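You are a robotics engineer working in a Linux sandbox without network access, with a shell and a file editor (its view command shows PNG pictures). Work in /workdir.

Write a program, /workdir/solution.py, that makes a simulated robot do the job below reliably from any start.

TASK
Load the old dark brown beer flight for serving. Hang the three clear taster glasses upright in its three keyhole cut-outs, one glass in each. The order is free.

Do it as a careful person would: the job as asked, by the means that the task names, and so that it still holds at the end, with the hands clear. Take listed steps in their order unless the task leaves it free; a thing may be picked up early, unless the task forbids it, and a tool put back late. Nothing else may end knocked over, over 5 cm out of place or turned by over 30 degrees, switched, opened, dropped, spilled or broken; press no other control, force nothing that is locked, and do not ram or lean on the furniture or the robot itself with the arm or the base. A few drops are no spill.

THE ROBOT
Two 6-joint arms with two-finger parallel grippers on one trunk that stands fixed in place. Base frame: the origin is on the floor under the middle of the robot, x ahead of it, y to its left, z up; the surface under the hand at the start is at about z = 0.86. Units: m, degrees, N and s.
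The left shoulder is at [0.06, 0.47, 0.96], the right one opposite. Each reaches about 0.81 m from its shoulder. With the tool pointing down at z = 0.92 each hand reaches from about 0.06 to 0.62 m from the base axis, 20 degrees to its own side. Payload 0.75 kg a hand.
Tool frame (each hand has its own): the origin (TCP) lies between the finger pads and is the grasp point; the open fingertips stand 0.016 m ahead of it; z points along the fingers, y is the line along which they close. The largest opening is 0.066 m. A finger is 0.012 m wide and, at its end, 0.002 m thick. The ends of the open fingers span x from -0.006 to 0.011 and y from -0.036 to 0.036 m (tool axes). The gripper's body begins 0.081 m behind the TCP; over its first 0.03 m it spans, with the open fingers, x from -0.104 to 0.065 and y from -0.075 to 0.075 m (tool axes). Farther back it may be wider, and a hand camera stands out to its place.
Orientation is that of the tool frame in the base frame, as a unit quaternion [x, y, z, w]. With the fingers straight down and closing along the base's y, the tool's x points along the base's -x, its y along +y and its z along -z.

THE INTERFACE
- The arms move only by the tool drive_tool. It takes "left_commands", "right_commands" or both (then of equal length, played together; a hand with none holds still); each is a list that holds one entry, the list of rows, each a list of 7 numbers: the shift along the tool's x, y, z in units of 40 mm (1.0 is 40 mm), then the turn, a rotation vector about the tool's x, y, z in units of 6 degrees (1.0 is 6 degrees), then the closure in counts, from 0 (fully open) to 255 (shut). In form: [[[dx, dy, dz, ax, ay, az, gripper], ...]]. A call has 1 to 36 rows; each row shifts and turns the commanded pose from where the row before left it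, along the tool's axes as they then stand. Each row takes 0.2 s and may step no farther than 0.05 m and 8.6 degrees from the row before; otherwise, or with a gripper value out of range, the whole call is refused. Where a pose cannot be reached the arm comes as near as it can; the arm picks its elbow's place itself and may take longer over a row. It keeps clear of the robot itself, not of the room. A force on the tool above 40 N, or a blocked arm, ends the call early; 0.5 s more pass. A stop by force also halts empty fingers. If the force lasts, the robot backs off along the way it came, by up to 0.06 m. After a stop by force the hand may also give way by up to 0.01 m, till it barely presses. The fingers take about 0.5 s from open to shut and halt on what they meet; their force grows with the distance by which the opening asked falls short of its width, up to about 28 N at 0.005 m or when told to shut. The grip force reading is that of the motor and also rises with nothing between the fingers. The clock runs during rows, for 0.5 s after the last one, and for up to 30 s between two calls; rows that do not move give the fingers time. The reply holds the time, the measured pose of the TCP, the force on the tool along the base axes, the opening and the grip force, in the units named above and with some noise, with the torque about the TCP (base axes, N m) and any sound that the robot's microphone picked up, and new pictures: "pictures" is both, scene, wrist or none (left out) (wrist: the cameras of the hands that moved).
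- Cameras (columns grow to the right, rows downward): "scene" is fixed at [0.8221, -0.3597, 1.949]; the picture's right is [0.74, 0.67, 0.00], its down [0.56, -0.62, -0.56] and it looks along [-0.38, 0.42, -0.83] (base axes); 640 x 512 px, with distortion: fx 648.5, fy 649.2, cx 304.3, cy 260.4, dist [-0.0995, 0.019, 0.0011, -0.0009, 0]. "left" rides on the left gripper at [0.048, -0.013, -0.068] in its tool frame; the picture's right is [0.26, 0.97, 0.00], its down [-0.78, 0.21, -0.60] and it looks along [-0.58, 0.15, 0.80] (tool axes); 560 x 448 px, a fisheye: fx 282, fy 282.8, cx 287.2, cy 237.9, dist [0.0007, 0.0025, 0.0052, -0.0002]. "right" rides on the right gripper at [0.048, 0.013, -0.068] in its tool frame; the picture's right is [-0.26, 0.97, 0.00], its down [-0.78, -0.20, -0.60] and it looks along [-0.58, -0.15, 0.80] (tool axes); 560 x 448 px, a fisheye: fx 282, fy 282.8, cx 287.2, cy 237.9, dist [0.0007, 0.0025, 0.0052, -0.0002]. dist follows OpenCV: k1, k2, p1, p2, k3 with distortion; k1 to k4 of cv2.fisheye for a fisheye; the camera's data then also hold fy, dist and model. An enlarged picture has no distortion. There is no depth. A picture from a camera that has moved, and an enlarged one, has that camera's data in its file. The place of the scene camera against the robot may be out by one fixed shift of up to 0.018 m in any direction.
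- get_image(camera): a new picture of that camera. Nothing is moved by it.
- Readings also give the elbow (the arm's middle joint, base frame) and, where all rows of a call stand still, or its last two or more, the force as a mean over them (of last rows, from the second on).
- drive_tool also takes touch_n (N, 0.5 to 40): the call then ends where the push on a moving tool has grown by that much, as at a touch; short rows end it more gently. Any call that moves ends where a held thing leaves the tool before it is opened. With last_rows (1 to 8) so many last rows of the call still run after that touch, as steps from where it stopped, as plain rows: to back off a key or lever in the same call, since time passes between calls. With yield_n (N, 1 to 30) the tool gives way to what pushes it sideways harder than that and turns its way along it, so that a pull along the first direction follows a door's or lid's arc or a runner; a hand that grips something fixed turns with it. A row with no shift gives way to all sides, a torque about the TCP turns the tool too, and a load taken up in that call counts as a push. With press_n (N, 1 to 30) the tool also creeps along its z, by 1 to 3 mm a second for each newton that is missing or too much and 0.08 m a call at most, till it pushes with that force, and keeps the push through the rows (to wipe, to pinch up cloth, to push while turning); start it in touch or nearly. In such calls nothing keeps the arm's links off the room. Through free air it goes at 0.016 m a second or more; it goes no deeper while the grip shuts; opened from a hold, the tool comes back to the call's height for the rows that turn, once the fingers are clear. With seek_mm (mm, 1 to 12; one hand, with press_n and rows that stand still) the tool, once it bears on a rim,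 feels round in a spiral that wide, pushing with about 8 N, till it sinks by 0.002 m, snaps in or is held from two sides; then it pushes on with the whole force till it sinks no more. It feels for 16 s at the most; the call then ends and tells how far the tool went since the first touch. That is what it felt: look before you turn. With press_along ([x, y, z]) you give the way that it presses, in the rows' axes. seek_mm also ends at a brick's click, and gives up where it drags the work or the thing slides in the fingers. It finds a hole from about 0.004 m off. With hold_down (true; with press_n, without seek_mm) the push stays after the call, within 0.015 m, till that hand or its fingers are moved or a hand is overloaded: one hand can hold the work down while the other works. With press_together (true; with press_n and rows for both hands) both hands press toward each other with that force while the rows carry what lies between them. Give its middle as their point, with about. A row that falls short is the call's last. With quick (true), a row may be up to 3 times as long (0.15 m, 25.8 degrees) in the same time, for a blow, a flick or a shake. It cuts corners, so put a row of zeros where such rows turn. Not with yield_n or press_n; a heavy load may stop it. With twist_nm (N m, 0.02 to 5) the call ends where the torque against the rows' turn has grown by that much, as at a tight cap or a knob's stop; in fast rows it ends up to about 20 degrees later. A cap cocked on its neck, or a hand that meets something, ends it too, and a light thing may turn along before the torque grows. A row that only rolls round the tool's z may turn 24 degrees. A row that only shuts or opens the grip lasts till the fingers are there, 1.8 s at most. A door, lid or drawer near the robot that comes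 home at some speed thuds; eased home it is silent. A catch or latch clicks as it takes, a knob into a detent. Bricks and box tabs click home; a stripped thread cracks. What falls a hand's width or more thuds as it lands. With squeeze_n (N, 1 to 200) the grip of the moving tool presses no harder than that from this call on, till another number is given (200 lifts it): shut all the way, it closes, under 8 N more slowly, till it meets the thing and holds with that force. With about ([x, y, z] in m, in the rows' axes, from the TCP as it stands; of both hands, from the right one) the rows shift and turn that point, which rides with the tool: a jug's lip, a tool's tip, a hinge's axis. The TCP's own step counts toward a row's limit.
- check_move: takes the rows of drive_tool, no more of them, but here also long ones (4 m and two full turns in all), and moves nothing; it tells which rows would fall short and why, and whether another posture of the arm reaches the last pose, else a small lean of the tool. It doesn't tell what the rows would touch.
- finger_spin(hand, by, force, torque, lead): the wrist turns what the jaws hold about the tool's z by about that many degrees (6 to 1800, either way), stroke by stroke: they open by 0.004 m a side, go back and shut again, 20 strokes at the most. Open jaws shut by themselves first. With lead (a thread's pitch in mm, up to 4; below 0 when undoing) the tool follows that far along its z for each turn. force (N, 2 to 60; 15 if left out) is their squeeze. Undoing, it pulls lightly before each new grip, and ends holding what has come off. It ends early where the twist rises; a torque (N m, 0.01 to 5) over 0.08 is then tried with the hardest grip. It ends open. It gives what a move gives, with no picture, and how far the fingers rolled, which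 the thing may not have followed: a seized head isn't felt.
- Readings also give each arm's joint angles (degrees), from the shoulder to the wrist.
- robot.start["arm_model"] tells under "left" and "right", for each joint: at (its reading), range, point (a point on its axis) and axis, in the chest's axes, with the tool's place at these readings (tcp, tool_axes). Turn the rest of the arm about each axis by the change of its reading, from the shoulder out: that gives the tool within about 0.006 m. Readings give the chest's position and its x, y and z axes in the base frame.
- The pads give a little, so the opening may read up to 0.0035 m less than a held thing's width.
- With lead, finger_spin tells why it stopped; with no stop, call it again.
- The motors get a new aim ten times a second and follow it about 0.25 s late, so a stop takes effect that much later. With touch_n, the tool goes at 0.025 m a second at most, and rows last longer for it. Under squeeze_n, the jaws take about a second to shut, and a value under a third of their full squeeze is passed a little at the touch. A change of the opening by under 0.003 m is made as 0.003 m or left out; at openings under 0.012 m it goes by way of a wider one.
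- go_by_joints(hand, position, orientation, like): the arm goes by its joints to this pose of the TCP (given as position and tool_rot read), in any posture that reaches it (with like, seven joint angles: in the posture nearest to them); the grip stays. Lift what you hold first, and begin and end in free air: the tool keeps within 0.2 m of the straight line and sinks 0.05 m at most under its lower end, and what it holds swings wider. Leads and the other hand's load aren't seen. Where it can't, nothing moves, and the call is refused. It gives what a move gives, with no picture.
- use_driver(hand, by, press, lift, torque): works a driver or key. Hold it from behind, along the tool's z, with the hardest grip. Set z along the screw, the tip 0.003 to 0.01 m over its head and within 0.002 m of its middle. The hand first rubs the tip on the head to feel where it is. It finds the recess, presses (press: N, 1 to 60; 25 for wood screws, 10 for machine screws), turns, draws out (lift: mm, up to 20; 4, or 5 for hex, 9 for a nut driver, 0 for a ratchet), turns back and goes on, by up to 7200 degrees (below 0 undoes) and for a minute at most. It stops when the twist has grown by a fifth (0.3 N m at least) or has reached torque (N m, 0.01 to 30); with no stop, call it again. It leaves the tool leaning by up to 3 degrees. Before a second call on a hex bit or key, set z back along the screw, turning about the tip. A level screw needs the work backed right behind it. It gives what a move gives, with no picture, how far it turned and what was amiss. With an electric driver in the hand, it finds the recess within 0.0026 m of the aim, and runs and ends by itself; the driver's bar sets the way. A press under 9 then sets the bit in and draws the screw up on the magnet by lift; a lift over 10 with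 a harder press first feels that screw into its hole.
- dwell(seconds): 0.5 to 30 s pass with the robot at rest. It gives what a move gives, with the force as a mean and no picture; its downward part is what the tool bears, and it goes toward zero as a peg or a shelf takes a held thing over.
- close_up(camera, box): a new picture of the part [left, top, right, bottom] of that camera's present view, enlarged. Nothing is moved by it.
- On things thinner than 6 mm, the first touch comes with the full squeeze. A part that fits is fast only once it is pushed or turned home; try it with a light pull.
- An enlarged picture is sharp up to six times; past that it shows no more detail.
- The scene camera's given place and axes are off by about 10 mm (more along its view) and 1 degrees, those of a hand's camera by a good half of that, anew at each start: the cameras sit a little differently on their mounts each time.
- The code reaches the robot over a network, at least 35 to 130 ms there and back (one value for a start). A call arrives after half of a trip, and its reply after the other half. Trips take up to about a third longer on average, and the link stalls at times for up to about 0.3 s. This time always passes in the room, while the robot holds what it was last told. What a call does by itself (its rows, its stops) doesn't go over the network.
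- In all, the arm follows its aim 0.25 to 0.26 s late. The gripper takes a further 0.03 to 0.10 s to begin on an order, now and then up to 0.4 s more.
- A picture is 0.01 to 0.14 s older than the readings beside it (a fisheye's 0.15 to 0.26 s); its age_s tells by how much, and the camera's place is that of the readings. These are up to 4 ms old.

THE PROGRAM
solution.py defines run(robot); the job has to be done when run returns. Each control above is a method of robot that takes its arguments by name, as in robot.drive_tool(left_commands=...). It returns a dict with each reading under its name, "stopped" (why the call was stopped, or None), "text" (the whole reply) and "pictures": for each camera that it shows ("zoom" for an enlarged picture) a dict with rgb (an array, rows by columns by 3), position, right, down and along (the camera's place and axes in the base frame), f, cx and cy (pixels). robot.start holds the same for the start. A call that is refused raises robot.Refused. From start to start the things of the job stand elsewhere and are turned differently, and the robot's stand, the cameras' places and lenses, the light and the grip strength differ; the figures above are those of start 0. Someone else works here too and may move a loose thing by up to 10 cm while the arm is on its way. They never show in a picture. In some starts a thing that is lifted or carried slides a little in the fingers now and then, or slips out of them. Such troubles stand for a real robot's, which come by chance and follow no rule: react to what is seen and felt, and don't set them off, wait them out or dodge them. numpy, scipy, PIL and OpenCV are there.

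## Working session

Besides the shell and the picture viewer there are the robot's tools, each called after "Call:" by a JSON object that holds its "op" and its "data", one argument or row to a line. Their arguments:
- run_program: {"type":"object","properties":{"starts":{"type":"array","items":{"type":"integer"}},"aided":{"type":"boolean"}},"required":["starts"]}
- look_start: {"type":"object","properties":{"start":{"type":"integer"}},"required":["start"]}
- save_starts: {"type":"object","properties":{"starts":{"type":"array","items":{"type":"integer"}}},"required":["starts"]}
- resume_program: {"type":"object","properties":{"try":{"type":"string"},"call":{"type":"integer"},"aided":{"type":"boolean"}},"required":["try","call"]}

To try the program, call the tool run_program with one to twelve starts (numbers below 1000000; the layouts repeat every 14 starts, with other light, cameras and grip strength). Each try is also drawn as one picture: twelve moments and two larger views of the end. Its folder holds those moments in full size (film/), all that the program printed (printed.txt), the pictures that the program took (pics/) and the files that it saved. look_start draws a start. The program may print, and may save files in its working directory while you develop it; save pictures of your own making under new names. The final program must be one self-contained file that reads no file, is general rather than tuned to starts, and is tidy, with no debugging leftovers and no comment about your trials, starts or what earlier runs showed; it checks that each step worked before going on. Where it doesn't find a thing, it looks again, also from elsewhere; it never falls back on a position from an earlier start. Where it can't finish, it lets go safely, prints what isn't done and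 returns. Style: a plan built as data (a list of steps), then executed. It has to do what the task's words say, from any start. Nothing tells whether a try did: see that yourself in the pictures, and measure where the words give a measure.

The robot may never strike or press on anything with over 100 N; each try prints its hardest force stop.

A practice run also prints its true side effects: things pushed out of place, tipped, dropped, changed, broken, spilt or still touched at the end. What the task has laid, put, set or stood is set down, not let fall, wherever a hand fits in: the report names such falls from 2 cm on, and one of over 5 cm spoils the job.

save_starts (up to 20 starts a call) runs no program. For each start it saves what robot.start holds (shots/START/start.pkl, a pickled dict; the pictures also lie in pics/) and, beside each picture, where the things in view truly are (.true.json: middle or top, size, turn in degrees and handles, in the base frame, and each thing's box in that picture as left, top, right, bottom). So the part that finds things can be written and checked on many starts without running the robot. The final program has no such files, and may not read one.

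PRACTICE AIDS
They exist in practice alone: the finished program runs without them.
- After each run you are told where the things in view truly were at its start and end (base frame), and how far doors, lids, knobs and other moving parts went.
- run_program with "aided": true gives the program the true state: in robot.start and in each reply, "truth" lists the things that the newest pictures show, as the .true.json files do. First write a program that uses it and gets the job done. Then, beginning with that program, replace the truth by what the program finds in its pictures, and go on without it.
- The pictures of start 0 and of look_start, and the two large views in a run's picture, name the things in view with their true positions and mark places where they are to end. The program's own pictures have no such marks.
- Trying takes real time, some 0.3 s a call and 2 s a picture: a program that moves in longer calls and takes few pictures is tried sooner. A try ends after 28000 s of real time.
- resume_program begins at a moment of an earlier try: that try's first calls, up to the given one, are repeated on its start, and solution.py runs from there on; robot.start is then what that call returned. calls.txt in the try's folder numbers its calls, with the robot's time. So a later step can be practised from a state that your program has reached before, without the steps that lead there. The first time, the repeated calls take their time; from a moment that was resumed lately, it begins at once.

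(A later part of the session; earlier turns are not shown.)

```bash
cd /workdir; ls; ls dev runs; cat solution.py; cat dev/wrap.py; wc dev/main.py
```

```text
dev
pics
runs
shots
solution.py
start0
dev:
__pycache__
arm.py
fit1.py
geo.py
lib.py
main.py
montage.py
obst.py
old_aided.py
t1.py
t10.py
t2.py
t3.py
t4.py
t5.py
t6.py
t7.py
t8.py
t9.py
tplan.py
view1.py
view2.py
view3.py
vis.py
wrap.py

runs:
002_start7
003_start8
004_start0
004_start1
005_start0
006_start0
import sys; sys.path.insert(0,'/workdir/dev')
from wrap import run
import sys,pickle,time,traceback; sys.path.insert(0,'/workdir/dev')
import numpy as np, cv2
import main as M
np.set_printoptions(precision=1,suppress=True,linewidth=220)
KNOWN=('stopped','text','time','chest position','chest axes','truth','pictures','taken','stops so far')
class Proxy:
    def __init__(s,r): s.r=r; s.start=r.start; s.Refused=r.Refused; s.n=0; s.things={}; s.truth=r.start.get('truth',[]); s.state=r.start; s.fits=[]; s.glasses=None
    def __getattr__(s,name):
        def f(**kw):
            r=getattr(s.r,name)(**kw); s.n+=1
            if 'left_position' in r: s.state=r
            if 'truth' in r: s.truth=r['truth']
            if name!='close_up':
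                for line in r['text'].split('\n'):
                    k=line.split(':')[0]
                    if line and k not in KNOWN and not k.startswith(('left_','right_','left joints','right joints','picture')): print(f'  #{s.n} LINE',line[:300])
            return r
        return f
def run(robot):
    P=Proxy(robot); fit0=M.View.fit
    def fit(v,shape,p,R,doubt,*a,**k):
        f=fit0(v,shape,p,R,doubt,*a,**k); who=sys._getframe(1).f_code.co_name; up=sys._getframe(2).f_code.co_name
        name=type(shape).__name__; out=f"  #{P.n} t={P.state['time']} {up}/{who} {name} s={f.score:.2f} d={(f.p-p)*1000} tilt={np.degrees(f.R[:2,2])}"
        if name=='Glass':
            T=[t for t in P.truth if 'glass' in t['name']]
            if T:
                c=f.p+0.0525*f.R[:,2]; t=min(T,key=lambda t:np.linalg.norm(t['centre']-c))
                out+=f" E={(c-t['centre'])*1000} true={t['centre']} {t['tilt']}"
        if name=='Flight':
            for t in P.truth:
                if t['name']=='old beer flight':
                    Rt=M.turn(np.radians(t['yaw']+90)*M.UP); out+=f" E={(f.p-np.r_[t['centre'][:2],0.969]+Rt@[0.031,0,0])*1000} true={t['centre'][:2]} {t['yaw']}"
        if not (who in('find_flight','<listcomp>') and f.score<0.48): print(out)
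        P.fits.append(dict(n=P.n,who=who,up=up,shape=name,picture=v.picture,eye=v.eye,p=p,R=R,doubt=doubt,args=(a,k),fit=tuple(f),truth=P.truth,state={k:x for k,x in P.state.items() if k not in('pictures','text','truth','arm_model')}))
        return f
    M.View.fit=fit
    move0=M.Arm.move
    def move(A,*g,**k):
        n=P.n; move0(A,*g,**k)
        if k.get('within') or k.get('step',1)<0.007: print(f"     move {A.side} calls={P.n-n} miss={(A.pose()[0]-g[-1][0])*1000} w={P.state[A.side+'_width']} J={P.state[A.side+'_joint angles'][4:]} F={P.state[A.side+'_ft_force']}")
    M.Arm.move=move
    plan0=M.Planner.plan
    def plan(pl):
        t=time.time(); steps=plan0(pl)
        print('PLAN',f'{time.time()-t:.1f}s',np.round(pl.job.flight[0]*1000),'shift',pl.job.scene_shift*1000,'mounts',[a.mount*1000 for a in pl.job.arms])
        for s in steps:
            if s.heading is not None: print('    ',s.action,s.arm.side,np.round(np.array(s.place)*1000) if s.action!='hang' else s.place,round(np.degrees(s.heading)),round(np.degrees(s.pitch)))
        return steps
    M.Planner.plan=plan
    for name in ('fetch','hang','stand'):
        def wrap(f,name):
            def g(job,step): print('STEP',name,step.arm.side,f'#{P.n}'); return f(job,step)
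            return g
        setattr(M.Job,name,wrap(getattr(M.Job,name),name))
    try: M.run(P)
    finally: pickle.dump(P.fits,open('fits.pkl','wb'))
  790  4893 38933 dev/main.py
```

```bash
cd /workdir; sed -n 1,420p dev/main.py
```

```text
"""Hang the three taster glasses in the keyholes of the old dark beer flight.

The scene camera finds the flight and the glasses. From that a list of steps is planned: which arm
takes which glass to which keyhole, and from where. Each glass is gripped from the side under its
rim and lowered into its keyhole, both guided by the hand's camera. A step that fails its check
raises Setback; the hands are then cleared, and the rest is planned from a fresh look.

A pose is a pair (position, rotation matrix) in the base frame.
"""
import functools
import itertools
from collections import namedtuple

import cv2
import numpy as np
from scipy.spatial.transform import Rotation as Rot

rad = np.radians
UP = np.array([0.0, 0.0, 1.0])
LEVEL = np.eye(3)

BENCH = 0.86
BOARD = BENCH + 0.109       # top of the flight
SEAT = -0.063               # foot of a hung glass, from the top of the flight
GRIP = 0.086                # TCP over the foot of a held glass
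ENTRY = 0.078               # the jaws go round the glass lower down, where it is narrower
CARRY = BENCH + 0.225       # TCP height at which a held glass clears the standing ones
REACH = 0.597               # shoulder to wrist, a little short of a straight elbow
SQUEEZE = 20
ROUNDS = 12

Step = namedtuple('Step', 'action arm place heading pitch', defaults=(None,) * 4)
Fit = namedtuple('Fit', 'score p R')


class Setback(Exception):
    """A step did not go as planned."""


# ---------------------------------------------------------------------------------- geometry

def norm(v):
    return np.sqrt((v * v).sum(-1))


def unit(v):
    return v / (norm(v)[..., None] + 1e-9)


def ring(angle):
    return np.stack([np.cos(angle), np.sin(angle), 0 * angle], -1)


def turn(vector):
    return Rot.from_rotvec(vector).as_matrix()


def between(a, b):
    """The rotation vector that takes direction a to direction b."""
    axis = np.cross(a, b)
    return unit(axis) * np.arctan2(norm(axis), a @ b)


def azimuth(v):
    return np.arctan2(v[..., 1], v[..., 0])


def tool_axes(heading, pitch):
    """Fingers along the heading, pitched down, closing level, with the camera below them."""
    z = np.cos(pitch)[..., None] * ring(heading) - np.sin(pitch)[..., None] * UP
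    y = np.broadcast_to(ring(heading + np.pi / 2), z.shape)
    return np.stack([np.cross(y, z), y, z], -1)


def stance(point, heading, pitch, back=0.0, z=None):
    """The tool pose that faces a point from some way back, at its height or at z."""
    p = point - np.asarray(back)[..., None] * ring(heading)
    if z is not None:
        p[..., 2] = z
    return p, tool_axes(heading, pitch)


# ------------------------------------------------------------------------------------ vision

class View:
    """A picture with its camera. In greenness the glass is bright and the old wood dark."""

    def __init__(self, picture, shift):
        self.picture = picture
        self.eye = picture['position'] + shift
        self.axes = Rot.from_matrix(np.array([picture[k] for k in ('right', 'down', 'along')]).T).as_matrix()
        self.size = np.array(picture['rgb'].shape[1::-1])
        red, green, blue = np.moveaxis(picture['rgb'].astype(np.float32), -1, 0)
        light = (red + green + blue) / 3 + 25
        self.layers = {'green': (green - (red + blue) / 2) / light, 'light': np.log(light)}

    def project(self, q):
        c = self.picture
        k = [float(v) for v in c.get('dist', np.zeros(5))]
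        x, y, z = np.moveaxis(q, -1, 0)
        if c.get('model') == 'fisheye':
            r = np.hypot(x, y) + 1e-9
            t = np.arctan2(r, z)
            s = t * t
            gain = t / r * (1 + s * (k[0] + s * (k[1] + s * (k[2] + s * k[3]))))
            x, y = x * gain, y * gain
        else:
            x, y = x / np.maximum(z, 0.01), y / np.maximum(z, 0.01)
            s = x * x + y * y
            gain = 1 + s * (k[0] + s * (k[1] + s * k[4]))
            x, y = (x * gain + 2 * k[2] * x * y + k[3] * (s + 2 * x * x),
                    y * gain + 2 * k[3] * x * y + k[2] * (s + 2 * y * y))
        return x * c['f'] + c['cx'], y * c.get('fy', c['f']) + c['cy']

    def pixels(self, points):
        return np.stack(self.project((points - self.eye) @ self.axes), -1)

    def score(self, shape, p, R, gap):
        """For each pose, how well the shape's outline parts bright from dark, gap pixels each way."""
        if (shape.layer, gap) not in self.layers:
            self.layers[shape.layer, gap] = cv2.GaussianBlur(self.layers[shape.layer], (0, 0), 0.6 * gap)
        eye = np.einsum('nij,ni->nj', R, self.eye - p)[:, None].astype(np.float32)
        to_camera = (R.transpose(0, 2, 1) @ self.axes).astype(np.float32)
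        bright, dark = (cv2.remap(self.layers[shape.layer, gap], *self.project(np.float32(x - eye) @ to_camera),
                                  cv2.INTER_LINEAR, borderValue=np.nan)
                        for x in shape.probes(eye, gap / self.picture['f']))
        return np.nan_to_num(np.tanh((bright - dark) / shape.contrast)).mean(1)

    def doubt(self, p, shift, sway=0.0, slide=0.0, spin=0.0):
        """Standard errors of a pose at p: the camera shifts and sways, the thing slides and spins."""
        rows = [np.r_[np.cross(e, p - self.eye), e] * rad(sway) for e in np.eye(3)]
        own = np.r_[np.hypot(shift, slide), np.hypot(shift, slide), shift, 0, 0, rad(spin)]
        return np.linalg.qr(np.r_[rows, np.diag(own)])[1]

    def fit(self, shape, p, R, doubt, gaps=(12, 8, 5, 3, 2), scales=(0.4, 0.7, 1, 1, 2)):
        """The best pose near (p, R), by differential evolution from coarse to fine."""
        rng, fits = np.random.default_rng(0), []
        for scale in scales:
            x = rng.normal(size=(2000, len(doubt)))
            for gap in np.repeat(gaps, 5).tolist():
                twist = scale * x @ doubt
                ps, Rs = p + twist[:, :3], turn(twist[:, 3:]) @ R
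                score = self.score(shape, ps, Rs, gap)
                order = np.argsort(0.004 * (x * x).sum(1) - score)[:36]
                a, b, c = x[rng.choice(order, size=(3, 280))]
                x = np.r_[x[order], a + 0.6 * (b - c) + 0.002 * gap * rng.normal(size=a.shape)]
            fits.append(Fit(score[order[0]], ps[order[0]], Rs[order[0]]))
        return max(fits, key=lambda fit: fit.score)

    def scan(self, shape, z, step, yaws, count):
        """The most promising places of a shape anywhere on a level plane."""
        grid = np.meshgrid(np.arange(0.18, 0.85, step), np.arange(-0.6, 0.6, step), yaws)
        x, y, yaw = (a.ravel() for a in grid)
        p = np.c_[x, y, np.full(len(x), z)]
        pixels = self.pixels(p)
        shown = ((pixels > 0) & (pixels < self.size)).all(1)
        p, R = p[shown], turn(yaw[shown, None] * UP)
        gap = max(2, round(0.8 * step * self.picture['f'] / np.percentile(norm(p - self.eye), 20)))
        score = np.concatenate([self.score(shape, p[i:i + 2000], R[i:i + 2000], gap) for i in range(0, len(p), 2000)])
        for _ in range(count):
            best = score.argmax()
            yield p[best], R[best]
            score[norm(p - p[best]) < 0.05] = -1


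def across(points, tangent, outward, eye):
    """The direction in which an outline is left, as seen from the eye."""
    normal = unit(np.cross(tangent, points - eye))
    return normal * np.sign((normal * outward).sum(-1, keepdims=True))


class Glass:
    """A tapered glass with its origin at its foot. It shows its rim, its wall and its thick base."""
    layer, contrast = 'green', 0.015
    RADIUS, HEIGHT = 0.033, 0.105
    RIM, RIM_Z, BEAD = 0.0319, 0.1038, 0.002
    WALL, TAPER = 0.019, 0.118
    BASE, BASE_Z = 0.0199, 0.0081

    def probes(self, eye, gap):
        up = np.float32(UP)
        angle = np.linspace(0, 2 * np.pi, 20, endpoint=False, dtype=np.float32)
        out = ring(azimuth(eye) + angle)
        along = np.cross(up, out)
        rim = self.RIM * out + self.RIM_Z * up
        off_rim = across(rim, along, out, eye)
        graze = np.arccos(np.clip((self.WALL + self.TAPER * eye[..., 2]) / norm(eye[..., :2]), -1, 1))
        height = np.tile(np.linspace(0.015, 0.095, 8, dtype=np.float32), 2)[:, None]
        side = ring(azimuth(eye) + graze * np.repeat(np.float32([-1, 1]), 8))
        wall = (self.WALL + self.TAPER * height) * side + height * up
        off_wall = across(wall, self.TAPER * side + up, side, eye)
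        far = np.float32(np.cos(angle) < np.cos(graze))[..., None]
        base = self.BASE * out + self.BASE_Z * far * up
        off_base = across(base, along, out, eye)
        d = gap * norm(eye - 0.05 * up)[..., None]
        return (np.concatenate([rim, rim, wall - d * off_wall, base - d * off_base], 1),
                np.concatenate([rim + (d + self.BEAD) * off_rim, rim - (d + self.BEAD) * off_rim,
                                wall + d * off_wall, base + d * off_base], 1))


class Flight:
    """The board with its origin on top of the middle keyhole and its slots open toward -x."""
    layer, contrast = 'green', 0.03
    FRONT, BACK, HALF, THICK, FILLET = -0.049, 0.111, 0.150, 0.020, 0.003
    HOLES, HOLE, SLOT, NECK = (0.09, 0.0, -0.09), 0.029, 0.025, -0.017
    BOLTS, HEAD = ((-0.027, -0.133), (-0.025, 0.135), (0.091, 0.133), (0.089, -0.125)), 0.0105

    def __init__(self):
        cuts = [self.HALF] + [y + s * self.SLOT for y in self.HOLES for s in (1, -1)] + [-self.HALF]
        edges = [((self.BACK, -self.HALF), (self.BACK, self.HALF), (1, 0), 12)]
        edges += [((self.FRONT, a), (self.FRONT, b), (-1, 0), 4) for a, b in zip(cuts[::2], cuts[1::2])]
        for s in (1, -1):
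            edges += [((self.FRONT, s * self.HALF), (self.BACK, s * self.HALF), (0, s), 10)]
            edges += [((self.FRONT, y + s * self.SLOT), (self.NECK, y + s * self.SLOT), (0, -s), 3) for y in self.HOLES]
        outline = [([*p, 0], [*out, 0]) for a, b, out, n in edges for p in np.linspace(a, b, 2 * n + 1)[1::2]]
        outline += [(self.HOLE * o + (0, y, 0), -o) for y in self.HOLES for o in ring(rad(np.linspace(-100, 100, 8)))]
        heads = [(self.HEAD * o + (*bolt, 0.001), o) for bolt in self.BOLTS for o in ring(np.arange(6) * np.pi / 3)]
        self.outline, self.out = np.float32(outline).transpose(1, 0, 2)
        self.heads, self.head_out = np.float32(heads).transpose(1, 0, 2)

    def probes(self, eye, gap):
        up = np.float32(UP)
        facing = np.float32(((eye - self.outline) * self.out).sum(-1, keepdims=True) > 0)
        edge = self.outline - self.FILLET * (self.out + up) - facing * (self.THICK - 2 * self.FILLET) * up
        off_edge = across(edge, np.cross(up, self.out), self.out, eye)
        off_head = across(self.heads, np.cross(up, self.head_out), self.head_out, eye)
        d = gap * norm(edge - eye)[..., None]
        e = np.minimum(gap * norm(self.heads - eye)[..., None], 0.004)
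        return (np.concatenate([edge + (self.FILLET + d) * off_edge, self.heads - e * off_head], 1),
                np.concatenate([edge + (self.FILLET - d) * off_edge, self.heads + e * off_head], 1))


class Fingers:
    """The outline of the open fingertips in the tool frame."""
    layer, contrast = 'light', 0.5
    CORNERS = np.array([[14.3, 44.8, -10], [9.0, 33.3, 16.5], [-1.1, 32.9, 15.7], [-11.7, 35.7, -15]]) / 1000

    def __init__(self):
        edges = [(s, a * (1, s, 1), b * (1, s, 1), n) for s in (1, -1)
                 for a, b, n in zip(self.CORNERS, self.CORNERS[1:], (8, 5, 8))]
        outline = [(p, s * unit(a - b)) for s, a, b, n in edges for p in np.linspace(a, b, 2 * n + 1)[1::2]]
        self.outline, self.along = np.float32(outline).transpose(1, 0, 2)

    def probes(self, eye, gap):
        off = gap * np.cross(self.along, self.outline - eye)
        off *= (gap * norm(self.outline - eye) / norm(off))[..., None]
        return self.outline + off, self.outline - off


GLASS, FLIGHT, FINGERS = Glass(), Flight(), Fingers()


# -------------------------------------------------------------------------------------- arms

class Arm:
    """One arm. Its joints trail their command by friction, so paths are sent with that lag added."""

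    def __init__(self, job, side):
        self.job, self.side = job, side
        self.inward = -1 if side == 'left' else 1
        model = job.state['arm_model'][side]
        shoulder, elbow, wrist = np.array(model['point'])[1::2]
        self.shoulder = shoulder + job.state['chest position']
        self.upper, self.fore, self.hand = norm(np.array([elbow - shoulder, wrist - elbow, model['tcp'] - wrist]))
        self.aim = None                     # the commanded pose, once it is known
        self.closure = 0
        self.extra_lag = np.zeros((2, 6))
        self.mount = np.zeros(3)            # true less given place of the camera, in tool axes
        self.load = None                    # foot and axis of the held glass, in the tool frame

    def pose(self):
        state = self.job.state
        return np.array(state[self.side + '_position']), Rot.from_quat(state[self.side + '_tool_rot']).as_matrix()

    def view(self):
        picture = self.job.robot.get_image(camera=self.side)['pictures'][self.side]
        return View(picture, self.pose()[1] @ self.mount)

    def bearing(self, p):
        return azimuth(p - self.shoulder)

    def wrist(self, pose):
        return pose[0] - self.hand * pose[1][..., 2] - self.shoulder

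    def joints(self, pose):
        """Bearing and rise of the upper arm, bend of the elbow and the three wrist angles."""
        w = self.wrist(pose)
        bend = np.arccos(np.clip((norm(w) ** 2 - self.upper ** 2 - self.fore ** 2) / (2 * self.upper * self.fore), -1, 1))
        rise = (np.arctan2(w[..., 2], norm(w[..., :2]))
                + np.arctan2(self.fore * np.sin(bend), self.upper + self.fore * np.cos(bend)))
        M = np.swapaxes(tool_axes(azimuth(w), bend - rise), -1, -2) @ pose[1]
        return np.stack([azimuth(w), rise, bend, azimuth(M[..., 2]), np.arccos(np.clip(M[..., 2, 2], -1, 1)),
                         np.arctan2(M[..., 2, 1], -M[..., 2, 0])], -1)

    def place(self, q):
        fore = tool_axes(q[0], q[2] - q[1])
        R = fore @ Rot.from_euler('ZYZ', q[3:]).as_matrix()
        elbow = self.shoulder + self.upper * tool_axes(q[0], -q[1])[:, 2]
        return elbow + self.fore * fore[:, 2] + self.hand * R[:, 2], R

    def lag(self, q):
        """How far each joint trails when it goes up and when it goes down."""
        lever = self.upper * np.cos(q[1]) + self.fore * np.cos(q[2] - q[1])
        load = 0.3 * (self.load is not None)
        return rad([[0.15, 5.2 * lever + load, 0.1, 0.3, 0.2, 0.2],
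                    [-0.15, load - 0.1, -0.85, -0.3, -0.3, -0.2]]) + self.extra_lag

    def send(self, poses, **options):
        for first in range(0, len(poses), 36):
            rows, (p, R) = [], self.aim
            for p1, R1 in poses[first:first + 36]:
                spin = Rot.from_matrix(R.T @ R1).as_rotvec(degrees=True)
                rows.append(np.r_[(p1 - p) @ R / 0.04, spin / 6, self.closure].tolist())
                p, R = p1, R1
            reply = self.job.command('drive_tool', **{self.side + '_commands': [rows]}, **options)
            self.aim = p, R
            if reply['stopped'] or 'short' in reply['text'] or norm(self.pose()[0] - p) > 0.05:
                self.aim = None
                raise Setback(f"the {self.side} arm stopped: {reply['stopped'] or 'it fell short'}")

    def leap(self, pose):
        """Go by the joints. This also tells what the commanded pose is."""
        self.job.command('go_by_joints', hand=self.side, position=pose[0].tolist(),
                         orientation=Rot.from_matrix(pose[1]).as_quat().tolist(),
                         like=self.job.state[self.side + '_joint angles'])
        self.aim = pose

    def follow(self, path, step):
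        """Drive through the joint angles, in rows no longer than step."""
        if self.aim is None:
            self.leap(self.pose())
        here = self.joints(self.pose())
        lag, way, rows = self.joints(self.aim) - here, np.zeros(6), []
        for a, b in zip([here] + path, path):
            (p, R), (p1, R1) = self.place(a), self.place(b)
            count = max(norm(p1 - p) / step, Rot.from_matrix(R.T @ R1).magnitude() / 0.09, abs(b - a).max() / 0.14)
            moving = abs(b - a) > rad(0.03)
            way = np.where(moving, np.sign(b - a), way)
            before, lag = lag, np.where(moving, np.where(b > a, *self.lag(b)), lag)
            if abs(lag - before).max() > rad(0.4):
                rows.append(a + before + 0.85 * (lag - before))
            rows += list(np.linspace(a, b, int(count) + 2)[1:] + lag)
        self.send([self.place(q) for q in rows + rows[-1:]])
        surprise = rows[-1] - self.joints(self.pose()) - self.lag(path[-1])
        went = np.array([way > 0, way < 0]) & (np.arange(6) < 3)
        self.extra_lag = np.clip(self.extra_lag + 0.7 * went * surprise, -rad(0.7), rad(0.7))

    def move(self, *goals, step=0.025, within=None):
        """Straight lines through the goals; then, if asked, settle to within so much of the last."""
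        path, (p, R) = [], self.pose()
        for p1, R1 in goals:
            if norm(self.wrist((p1, R1))) > REACH + 0.006:
                raise Setback(f'the {self.side} arm cannot reach that far')
            start, end = turn(-self.bearing(p) * UP) @ R, turn(-self.bearing(p1) * UP) @ R1
            spin = Rot.from_matrix(start.T @ end).as_rotvec()
            for t in np.linspace(0, 1, int(max(1.1 * norm(p1 - p) / step, norm(spin) / 0.07)) + 2)[1:]:
                point = p + t * (p1 - p)
                path.append(self.joints((point, turn(self.bearing(point) * UP) @ start @ turn(t * spin))))
            p, R = p1, R1
        self.follow(path, step)
        for _ in range(5 if within else 0):
            q, miss = self.joints(self.pose()), p - self.pose()[0]
            if norm(miss * (1, 1, 0.5)) < within:
                break
            slope = np.array([self.place(q + 1e-4 * e)[0] - self.place(q)[0] for e in np.eye(6)[:3]]) / 1e-4
            change = np.linalg.solve(slope.T, miss)
            change[abs(change) * norm(slope * (1, 1, 0.5)) < 0.55 * within] = 0
            self.follow([q + np.r_[change, 0, 0, 0]], step)

    def carry_to(self, goal):
        """A long move at height. Where the wrist would pass its singularity, the hand dips over it."""
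        here = self.pose()
        if self.joints(here)[3] * self.joints(goal)[3] < 0:
            middle = (here[0] + goal[0]) / 2
            self.move(stance(middle, self.bearing(middle), rad(50)))
        self.move(goal)

    def jaws(self, closure):
        if self.aim is None:
            self.leap(self.pose())
        self.closure = closure
        self.send([self.aim] * 4, squeeze_n=SQUEEZE)
        return self.job.state[self.side + '_width']

    def post(self, distance, inward, pitch, heading=None):
        """A pose high over the bench, given from the shoulder."""
        bearing = self.inward * rad(inward)
        return stance(self.shoulder + distance * ring(bearing), bearing if heading is None else heading,
                      rad(pitch), z=BENCH + 0.24)

    def park(self):
        rest = self.post(0.27, 10, 70)
        if norm(self.pose()[0] - rest[0]) > 0.03:
            self.move(rest, step=0.035)


# ---------------------------------------------------------------------------------- planning

class Planner:
    """Chooses arms, order, headings and pitch so that the hand reaches and touches nothing else."""
    SWINGS = rad(np.arange(-87, 88, 6))
    PITCHES = (30, 25, 20, 15)
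    # The hand as balls in the tool frame: centre and radius.
    BALLS = np.array([(x, s * y, z, r) for s in (1, -1) for x, y, z, r in (
        (4, 35, 11, 5), (3, 37, -8, 7), (8, 41, -28, 9), (15, 45, -55, 11), (18, 60, -96, 17),
        (18, 30, -96, 17), (46, 12, -85, 22), (0, 0, -130, 40), (0, 0, -180, 40))]) / 1000

    def __init__(self, job):
        self.job = job
        self.glasses = [tuple(p) for p in job.standing]
        self.holes = [i for i in range(3) if i not in job.filled]
        self.access = functools.cache(self.access)

    def clearance(self, pose, feet, board):
        balls = pose[0][:, None] + self.BALLS[:, :3] @ pose[1].transpose(0, 2, 1)
        gaps = [np.stack([norm(balls[..., :2] - foot[:2]) - GLASS.RADIUS, balls[..., 2] - foot[2] - GLASS.HEIGHT], -1)
                for foot in feet]
        if board:
            x, y, z = np.moveaxis((balls - self.job.flight[0]) @ self.job.flight[1], -1, 0)
            gaps.append(np.stack([np.maximum(FLIGHT.FRONT - x, x - FLIGHT.BACK), abs(y) - FLIGHT.HALF, z - 0.004], -1))
```

```bash
cd /workdir; sed -n 420,1000p dev/main.py
```

```text
            gaps.append(np.stack([np.maximum(FLIGHT.FRONT - x, x - FLIGHT.BACK), abs(y) - FLIGHT.HALF, z - 0.004], -1))
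        distances = [norm(np.maximum(gap, 0)) - self.BALLS[:, 3] for gap in gaps]
        return np.min(distances, (0, 2)) if gaps else np.ones(len(balls))

    def access(self, arm, pitch, foot, feet):
        """Cost and heading of the best way to a glass at foot, with other glasses at feet."""
        foot, pitch, job = np.array(foot), rad(pitch), self.job
        heading = arm.bearing(foot) + self.SWINGS
        hung = foot[2] > BENCH + 0.02
        grip = foot + (GRIP if hung else ENTRY) * UP
        if hung:
            low = [stance(grip, heading, pitch, back) for back in (0, 0.02, 0.04)]
            high = [stance(grip, heading, pitch, z=BOARD + GRIP + 0.012),
                    stance(grip - 0.12 * job.flight[1][:, 0], heading, pitch, z=CARRY)]
        else:
            gate = job.gate(foot, heading)
            low = [stance(grip, heading, pitch, t * gate) for t in np.linspace(0, 1, 5)]
            high = [stance(grip, heading, pitch, gate, z) for z in (BENCH + 0.15, CARRY)]
        clear = np.min([self.clearance(pose, np.array(feet), not hung) for pose in low], 0)
        stretch = np.array([norm(arm.wrist(pose)) for pose in low + high])
        q = np.degrees([arm.joints(pose) for pose in low + high])
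        crook = q[..., 4].min(0)
        deep = 0 if hung else np.clip(job.depth(foot) / 0.1 + 0.8, 0, 1.5)
        cost = ((np.maximum(0.04 - clear, 0) / 0.01) ** 2 + (np.maximum(stretch.max(0) - 0.57, 0) / 0.013) ** 2
                + (np.maximum(22 - crook, 0) / 4) ** 2 + (self.SWINGS / rad(25)) ** 2 + 0.3 * (self.SWINGS * arm.inward > 0)
                + deep * ((heading - azimuth(job.flight[1][:, 0])) / rad(12)) ** 2)
        able = ((clear > 0.002) & (stretch.max(0) < REACH) & (stretch.min(0) > 0.15) & (crook > 11)
                & (q[..., 4].max(0) < 100) & (abs(q[..., [3, 5]]).max((0, 2)) < 160) & (np.ptp(q[..., 3], axis=0) < 170))
        cost = np.where(able, cost, np.inf)
        return cost.min(), heading[cost.argmin()]

    def transfer(self, source, target, feet, hole=None):
        """The cheapest way for one arm to take a glass to a keyhole or to a place on the bench."""
        options = []
        for arm, pitch in itertools.product(self.job.arms, self.PITCHES):
            (first, take), (second, give) = (self.access(arm, pitch, foot, feet) for foot in (source, target))
            end = Step('stand', arm, np.array(target)) if hole is None else Step('hang', arm, hole)
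            options.append((first + second + (30 - pitch) / 3,
                            [Step('fetch', arm, np.array(source), take, rad(pitch)),
                             end._replace(heading=give, pitch=rad(pitch)), Step('park', arm)]))
        return min(options, key=lambda option: option[0])

    def free_spots(self, feet):
        p, R = self.job.flight
        spots = [p + R @ (x, y, BENCH - BOARD) for x in (-0.15, -0.2) for y in np.arange(-0.24, 0.19, 0.06)]
        return [tuple(spot) for spot in spots if all(norm(spot - foot) > 0.11 for foot in feet)]

    def deliver(self, glass, hole, feet):
        """One glass into one keyhole: at one go, or else by way of a free spot on the bench."""
        seat = tuple(self.job.seat(hole))
        options = [self.transfer(glass, seat, feet, hole)]
        for spot in self.free_spots(feet) if options[0][0] > 25 else []:
            (first, bring), (second, hang) = self.transfer(glass, spot, feet), self.transfer(spot, seat, feet, hole)
            options.append((first + second + 25, bring + hang))
        return min(options, key=lambda option: option[0])

    def plan(self):
        """The steps for as many glasses as can be hung."""
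        for count in range(min(len(self.glasses), len(self.holes)), 0, -1):
            options = []
            for glasses, holes in itertools.product(*(itertools.permutations(x, count) for x in (self.glasses, self.holes))):
                feet = set(self.glasses) | {tuple(self.job.seat(hole)) for hole in self.job.filled}
                total, steps = 0, []
                for glass, hole in zip(glasses, holes):
                    feet.remove(glass)
                    cost, more = self.deliver(glass, hole, tuple(sorted(feet)))
                    total, steps = total + cost, steps + [Step('confirm')] + more
                    feet.add(tuple(self.job.seat(hole)))
                options.append((total, steps[1:]))
            total, steps = min(options, key=lambda option: option[0])
            if total < np.inf:
                return steps
        raise Setback('no glass was found that an arm can bring to a free keyhole')


# --------------------------------------------------------------------------------------- job

class Job:
    def __init__(self, robot):
        self.robot, self.state = robot, robot.start
        self.arms = [Arm(self, side) for side in ('left', 'right')]
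        self.scene_shift = None     # true less given place of the scene camera
        self.flight = None
        self.standing = []          # feet of the glasses on the bench
        self.filled = set()

    def command(self, control, **arguments):
        try:
            self.state = getattr(self.robot, control)(**arguments)
        except self.robot.Refused as refusal:
            raise Setback(f'{control} was refused: {refusal}')
        return self.state

    def seat(self, hole, flight=None, z=SEAT):
        p, R = flight or self.flight
        return p + R @ (0, FLIGHT.HOLES[hole], z)

    def depth(self, p):
        """How far a point lies behind the flight's front edge."""
        return (p - self.flight[0]) @ self.flight[1][:, 0] - FLIGHT.FRONT

    def gate(self, foot, heading):
        """How far before a glass the hand comes down. Among the things at the back it stays low."""
        slope = np.maximum(ring(heading) @ self.flight[1][:, 0], 0.5)
        return np.maximum(0.075, (self.depth(foot) + 0.14) / slope)

    def note_flight(self, fit):
        self.flight = np.r_[fit.p[:2], BOARD], turn(azimuth(fit.R[:, 0]) * UP)

    # Looking

    def scene(self, round_point=None, view=None):
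        """A scene picture, or a close-up round a point of the given one."""
        shift = np.zeros(3) if self.scene_shift is None else self.scene_shift
        if round_point is None:
            return View(self.robot.get_image(camera='scene')['pictures']['scene'], shift)
        half = np.array([1.25, 1]) * 0.09 * view.picture['f'] / norm(round_point - view.eye)
        middle = np.clip(view.pixels(round_point), half, view.size - half)
        box = np.r_[middle - half, middle + half].round().astype(int).tolist()
        return View(self.robot.close_up(camera='scene', box=box)['pictures']['zoom'], shift)

    def views(self):
        """The scene picture first, then pictures from the hands at other places."""
        yield self.scene()
        for arm in self.arms:
            for post in ((0.34, 30, 70), (0.42, 65, 70)):
                arm.move(arm.post(*post, heading=0.0))
                view = arm.view()
                arm.park()
                yield view

    def find_flight(self, view):
        fits = [view.fit(FLIGHT, p, R, view.doubt(p, 0.01, 0.7, 0.006, 4), (4, 3, 2), (1,))
                for p, R in view.scan(FLIGHT, BOARD, 0.012, rad(np.arange(-40, 41, 10)), 3)]
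        best = max(fits, key=lambda fit: fit.score)
        return best if best.score > 0.5 else None

    def find_glasses(self, view, found):
        """Add the standing glasses of this view to those already found."""
        for p, R in view.scan(GLASS, BENCH, 0.005, [0.0], 8):
            taken = found + [self.seat(hole) for hole in self.filled]
            if len(taken) >= 3 or any(norm((p - foot)[:2]) < 0.065 for foot in taken):
                continue
            close = view if view.picture.get('model') == 'fisheye' else self.scene(p + 0.05 * UP, view)
            fit = close.fit(GLASS, p, R, close.doubt(p, 0.008, 0.5), (8, 5, 3), (1, 1))
            if fit.score > 0.42:
                ray = fit.p - close.eye
                found.append(close.eye + ray * (BENCH - close.eye[2]) / ray[2])

    def survey(self):
        """Find the flight and the glasses that are still to be hung."""
        flight, found = None, []
        for view in self.views():
            flight = flight or self.find_flight(view)
            if flight:
                self.note_flight(flight)
            self.find_glasses(view, found)
            if flight and len(found) + len(self.filled) >= 3:
                break
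        if not flight:
            raise Setback('the old flight was not found')
        self.standing = found

    def calibrate(self):
        """Place each hand's camera by its fingertips, and the scene camera by the hands' view of the flight."""
        for arm in self.arms:
            arm.leap(arm.post(0.27, 10, 70))
        rough, seen = self.find_flight(self.scene()), []
        for arm in self.arms:
            for post in ((0.41, 58, 88), (0.47, 55, 88), (0.45, 70, 80)):
                arm.move(arm.post(*post, heading=rad(10) * arm.inward), step=0.035)
                p, R = arm.pose()
                tips = arm.view().fit(FINGERS, p, R, 0.005 * np.eye(6)[:3], (10, 6, 3, 2, 1.5))
                if tips.score > 0.65:
                    arm.mount = arm.mount + (p - tips.p) @ R
                    break
            else:
                raise Setback(f'the {arm.side} camera does not show its fingertips')
            if rough:
                view = arm.view()
                seen.append(view.fit(FLIGHT, rough.p, rough.R, view.doubt(rough.p, 0.008, 1.5, 0.02, 1.5)))
            arm.park()
        seen = [np.r_[fit.p[:2], BOARD] - rough.p for fit in seen if fit.score > 0.35]
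        self.scene_shift = np.mean(seen, 0) if seen else np.zeros(3)

    def see_glass(self, arm, foot, slide, limit):
        view = arm.view()
        fit = view.fit(GLASS, foot, LEVEL, view.doubt(foot, 0.004, 2.5, slide))
        if fit.score < 0.36 or norm((fit.p - foot)[:2]) > limit or fit.R[2, 2] < np.cos(rad(12)):
            raise Setback('the glass is not where it was')
        return fit

    def see_load(self, arm):
        """Measure how the glass lies in the fingers. Returns the picture."""
        view, (p, R) = arm.view(), arm.pose()
        foot, axis = p + R @ arm.load[0], R @ arm.load[1]
        doubt = np.r_[[np.r_[np.cross(e, foot - p), e] * rad(s) for e, s in zip(R.T, (2, 5, 2))], 0.003 * np.eye(6)[:3]]
        fit = view.fit(GLASS, foot, turn(between(UP, axis)), doubt, scales=(0.4, 0.7, 1, 2, 3))
        if self.state[arm.side + '_width'] < 0.04 or fit.score < 0.3:
            raise Setback('the glass is no longer seen in the fingers')
        seen = np.array([fit.p - p, fit.R[:, 2]]) @ R
        same = norm(seen[0] - arm.load[0]) < 0.004 and norm(seen[1] - arm.load[1]) < 0.06
        arm.load = (seen + arm.load) / 2 if same else seen
        return view

    def see_flight(self, view, flight, slide, need):
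        fit = view.fit(FLIGHT, *flight, view.doubt(flight[0], slide / 2, 120 * slide, slide, 60 * slide))
        if fit.score < need or norm(fit.p - flight[0]) > 0.04:
            raise Setback('the flight is not where it was')
        return fit.p, fit.R

    # Steps

    def confirm(self, step):
        before = [self.flight[0]] + self.standing
        self.survey()
        after = [self.flight[0]] + self.standing
        if len(before) != len(after) or any(min(norm(p - np.array(before))) > 0.025 for p in after):
            raise Setback('something has been moved')

    def park(self, step):
        step.arm.park()

    def fetch(self, step):
        _, arm, foot, heading, pitch = step
        gate = self.gate(foot, heading)
        arm.move(stance(foot, heading, rad(58), gate, BENCH + 0.2))
        fit = self.see_glass(arm, foot, 0.012, 0.04)
        stages = [(gate, 0.15, rad(45)), (gate, 0.105, pitch), (gate - 0.01, ENTRY, pitch)]
        stages += [(back, ENTRY, pitch) for back in (0.11, 0.065, 0.03) if back < gate - 0.025]
        for back, height, lean in stages:
            arm.move(stance(fit.p + height * fit.R[:, 2], heading, lean, back), step=0.012,
                     within=0.001 if back < 0.04 else 0.004)
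            fit = self.see_glass(arm, fit.p, 0.002, 0.025)
        arm.move(stance(fit.p + ENTRY * fit.R[:, 2], heading, pitch, 0.004), step=0.006)
        for tries in range(4):
            fit = self.see_glass(arm, fit.p, 0.0, 0.015)
            grip = stance(fit.p + GRIP * fit.R[:, 2], heading, pitch, -0.002)
            if norm((grip[0] - arm.pose()[0]) * (1, 1, 0.6)) < 0.002 or tries == 3:
                break
            arm.move(grip, step=0.005, within=0.001)
        if not 0.05 < arm.jaws(255) < 0.0655:
            raise Setback('the fingers did not close on the glass')
        p, R = arm.pose()
        arm.load, arm.origin = np.array([fit.p - p, fit.R[:, 2]]) @ R, fit.p
        self.standing = [other for other in self.standing if norm(other - foot) > 0.04]
        self.see_load(arm)
        arm.move(stance(p + 0.02 * UP, heading, pitch), stance(p + 0.02 * UP, heading, pitch, gate - 0.075), step=0.008)
        self.see_load(arm)
        arm.move(stance(p, heading, pitch, gate, CARRY), step=0.015)
        self.see_load(arm)

    def holding(self, step, foot, axis=UP):
        """The tool pose that has the held glass upright with its foot at this point."""
        arm = step.arm
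        for flatter in rad(np.arange(0, 7, 0.5)):
            R = tool_axes(step.heading, step.pitch)
            R = turn(between(R @ arm.load[1], axis)) @ R @ turn([0, -flatter, 0])
            pose = foot - R @ arm.load[0], R
            if norm(arm.wrist(pose)) < REACH:
                break
        return pose

    def hang(self, step):
        arm, hole, flight = step.arm, step.place, self.flight

        def over(back, z):
            return self.holding(step, self.seat(hole, flight, z) - back * flight[1][:, 0], flight[1][:, 2])

        def foot():
            p, R = arm.pose()
            return (p + R @ arm.load[0] - self.seat(hole, flight)) @ flight[1]

        def look():
            view = self.see_load(arm)
            if norm(between(tool_axes(step.heading, step.pitch) @ arm.load[1], UP)) > rad(15):
                raise Setback('the glass has swung in the fingers')
            return view

        arm.carry_to(over(0.14, CARRY - GRIP - BOARD))
        flight = self.see_flight(look(), flight, 0.012, 0.28)
        arm.move(over(0.085, 0.016), step=0.012, within=0.004)
        flight = self.see_flight(look(), flight, 0.003, 0.22)
        arm.move(over(0.02, 0.013), step=0.01)
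        for _ in range(3):
            arm.move(over(0, 0.008), step=0.006, within=0.001)
            look()
            if norm(foot()[:2]) < 0.003:
                break
        arm.move(over(0, -0.03), step=0.006, within=0.0015)
        look()
        for press in (0.001, 0.003, 0.005):
            arm.move(over(0, SEAT - press), step=0.004)
            look()
            if foot()[2] < 0.003:
                break
        if foot()[2] > 0.012 or norm(foot()[:2]) > 0.012:
            raise Setback('the glass did not go down into its keyhole')
        self.let_go(arm)
        arm.move(stance(self.seat(hole), step.heading, rad(52), 0.17, CARRY), step=0.02)
        view = arm.view()
        flight = self.see_flight(view, flight, 0.006, 0.3)
        seat = self.seat(hole, flight)
        fit = view.fit(GLASS, seat, flight[1], np.diag([0.003, 0.003, 0.003, 0.04, 0.04, 0]))
        if fit.score < 0.3 or norm(fit.p - seat) > 0.015:
            raise Setback('the glass is not seen in its keyhole')
        self.filled.add(hole)

    def stand(self, step):
        arm = step.arm
        spot = np.r_[step.place[:2], arm.origin[2]]
        arm.carry_to(self.holding(step, spot + (CARRY - GRIP - BENCH) * UP))
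        for height in (0.06, 0.015, -0.004):
            self.see_load(arm)
            arm.move(self.holding(step, spot + height * UP), step=0.012 if height > 0 else 0.004)
        self.let_go(arm)
        self.standing.append(step.place)

    def let_go(self, arm):
        """Open, draw the fingers out from under the rim, and rise."""
        arm.jaws(0)
        arm.load = None
        p, R = arm.pose()
        back = -ring(azimuth(R[:, 2]))
        arm.move((p + 0.015 * back + 0.001 * UP, R), (p + 0.04 * back + 0.004 * UP, R), step=0.005)
        self.rise(arm)

    def rise(self, arm):
        p, R = arm.pose()
        heading = azimuth(R[:, 2])
        out = p - (self.gate(p, heading) - 0.075) * ring(heading)
        top = np.r_[(out - 0.03 * ring(heading))[:2], CARRY]
        if p[2] < BOARD:
            arm.move((out, R), (top, R), step=0.015)
        elif p[2] < CARRY - 0.02:
            arm.move((np.r_[(p - 0.06 * ring(heading))[:2], CARRY], R), step=0.015)

    def clear_hands(self):
        """After a setback: stand a held glass on the bench, and take both arms out of the way."""
        for arm in self.arms:
            if arm.load is not None and self.state[arm.side + '_width'] > 0.04:
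                p, R = arm.pose()
                arm.move((np.r_[p[:2], max(p[2], BOARD + GRIP + 0.012)], R), step=0.01)
                self.rise(arm)
                planner, feet = Planner(self), tuple(map(tuple, self.standing))
                options = [(*planner.access(arm, 30, spot, feet), spot) for spot in planner.free_spots(feet)]
                _, heading, spot = min(options)
                self.stand(Step('stand', arm, np.array(spot), heading, rad(30)))
            elif arm.closure:
                self.let_go(arm)
            elif self.flight:
                self.rise(arm)
            arm.park()


def run(robot):
    job = Job(robot)
    for _ in range(ROUNDS):
        try:
            if job.scene_shift is None:
                job.calibrate()
            job.clear_hands()
            if len(job.filled) == 3:
                print('Done: a glass hangs in each of the three keyholes.')
                return
            job.survey()
            for step in Planner(job).plan():
                getattr(job, step.action)(step)
        except Setback as setback:
            print(f'Looking again, because {setback}.')
    print(f'Not done: {3 - len(job.filled)} of the three keyholes got no glass.')
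```

```bash
cd /workdir; cat dev/tplan.py; cd dev; python tplan.py 2>&1 | head -150
```

```text
import sys,pickle,time; sys.path.insert(0,'dev')
from main import *
from obst import FL
import json
np.set_printoptions(precision=3,suppress=True)
class R: pass
for i in range(14):
    r=R(); r.start=pickle.load(open(f'shots/{i}/start.pkl','rb')); job=Job(r)
    T=json.load(open(f'shots/{i}/pics/000_scene.true.json'))['things']
    job.flight=(np.r_[FL[i][0]-0.031,FL[i][1],BOARD],LEVEL); job.standing=[np.r_[t['centre'][:2],BENCH] for t in T if 'glass' in t['name']]
    t=time.time(); pl=Planner(job); steps=pl.plan()
    print(i,f'{time.time()-t:.1f}s',' | '.join(f"{s.action} {s.arm.side[0]} {s.place[:2] if s.action!='hang' else s.place} h{np.degrees(s.heading):.0f} sw{np.degrees(s.heading-s.arm.bearing(s.place if s.action!='hang' else job.seat(s.place))):.0f} p{np.degrees(s.pitch):.0f}" for s in steps if s.heading is not None))
v=View(r.start['pictures']['right'],np.zeros(3)); p,Rm=job.arms[1].pose(); f=v.fit(FINGERS,p,Rm,0.005*np.eye(6)[:3],(10,6,3,2,1.5)); print(f.score,(f.p-p)*1000)
Traceback (most recent call last):
  File "/workdir/dev/tplan.py", line 8, in <module>
    r=R(); r.start=pickle.load(open(f'shots/{i}/start.pkl','rb')); job=Job(r)
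                               ~~~~^^^^^^^^^^^^^^^^^^^^^^^^^^^^^
FileNotFoundError: [Errno 2] No such file or directory: 'shots/0/start.pkl'
```

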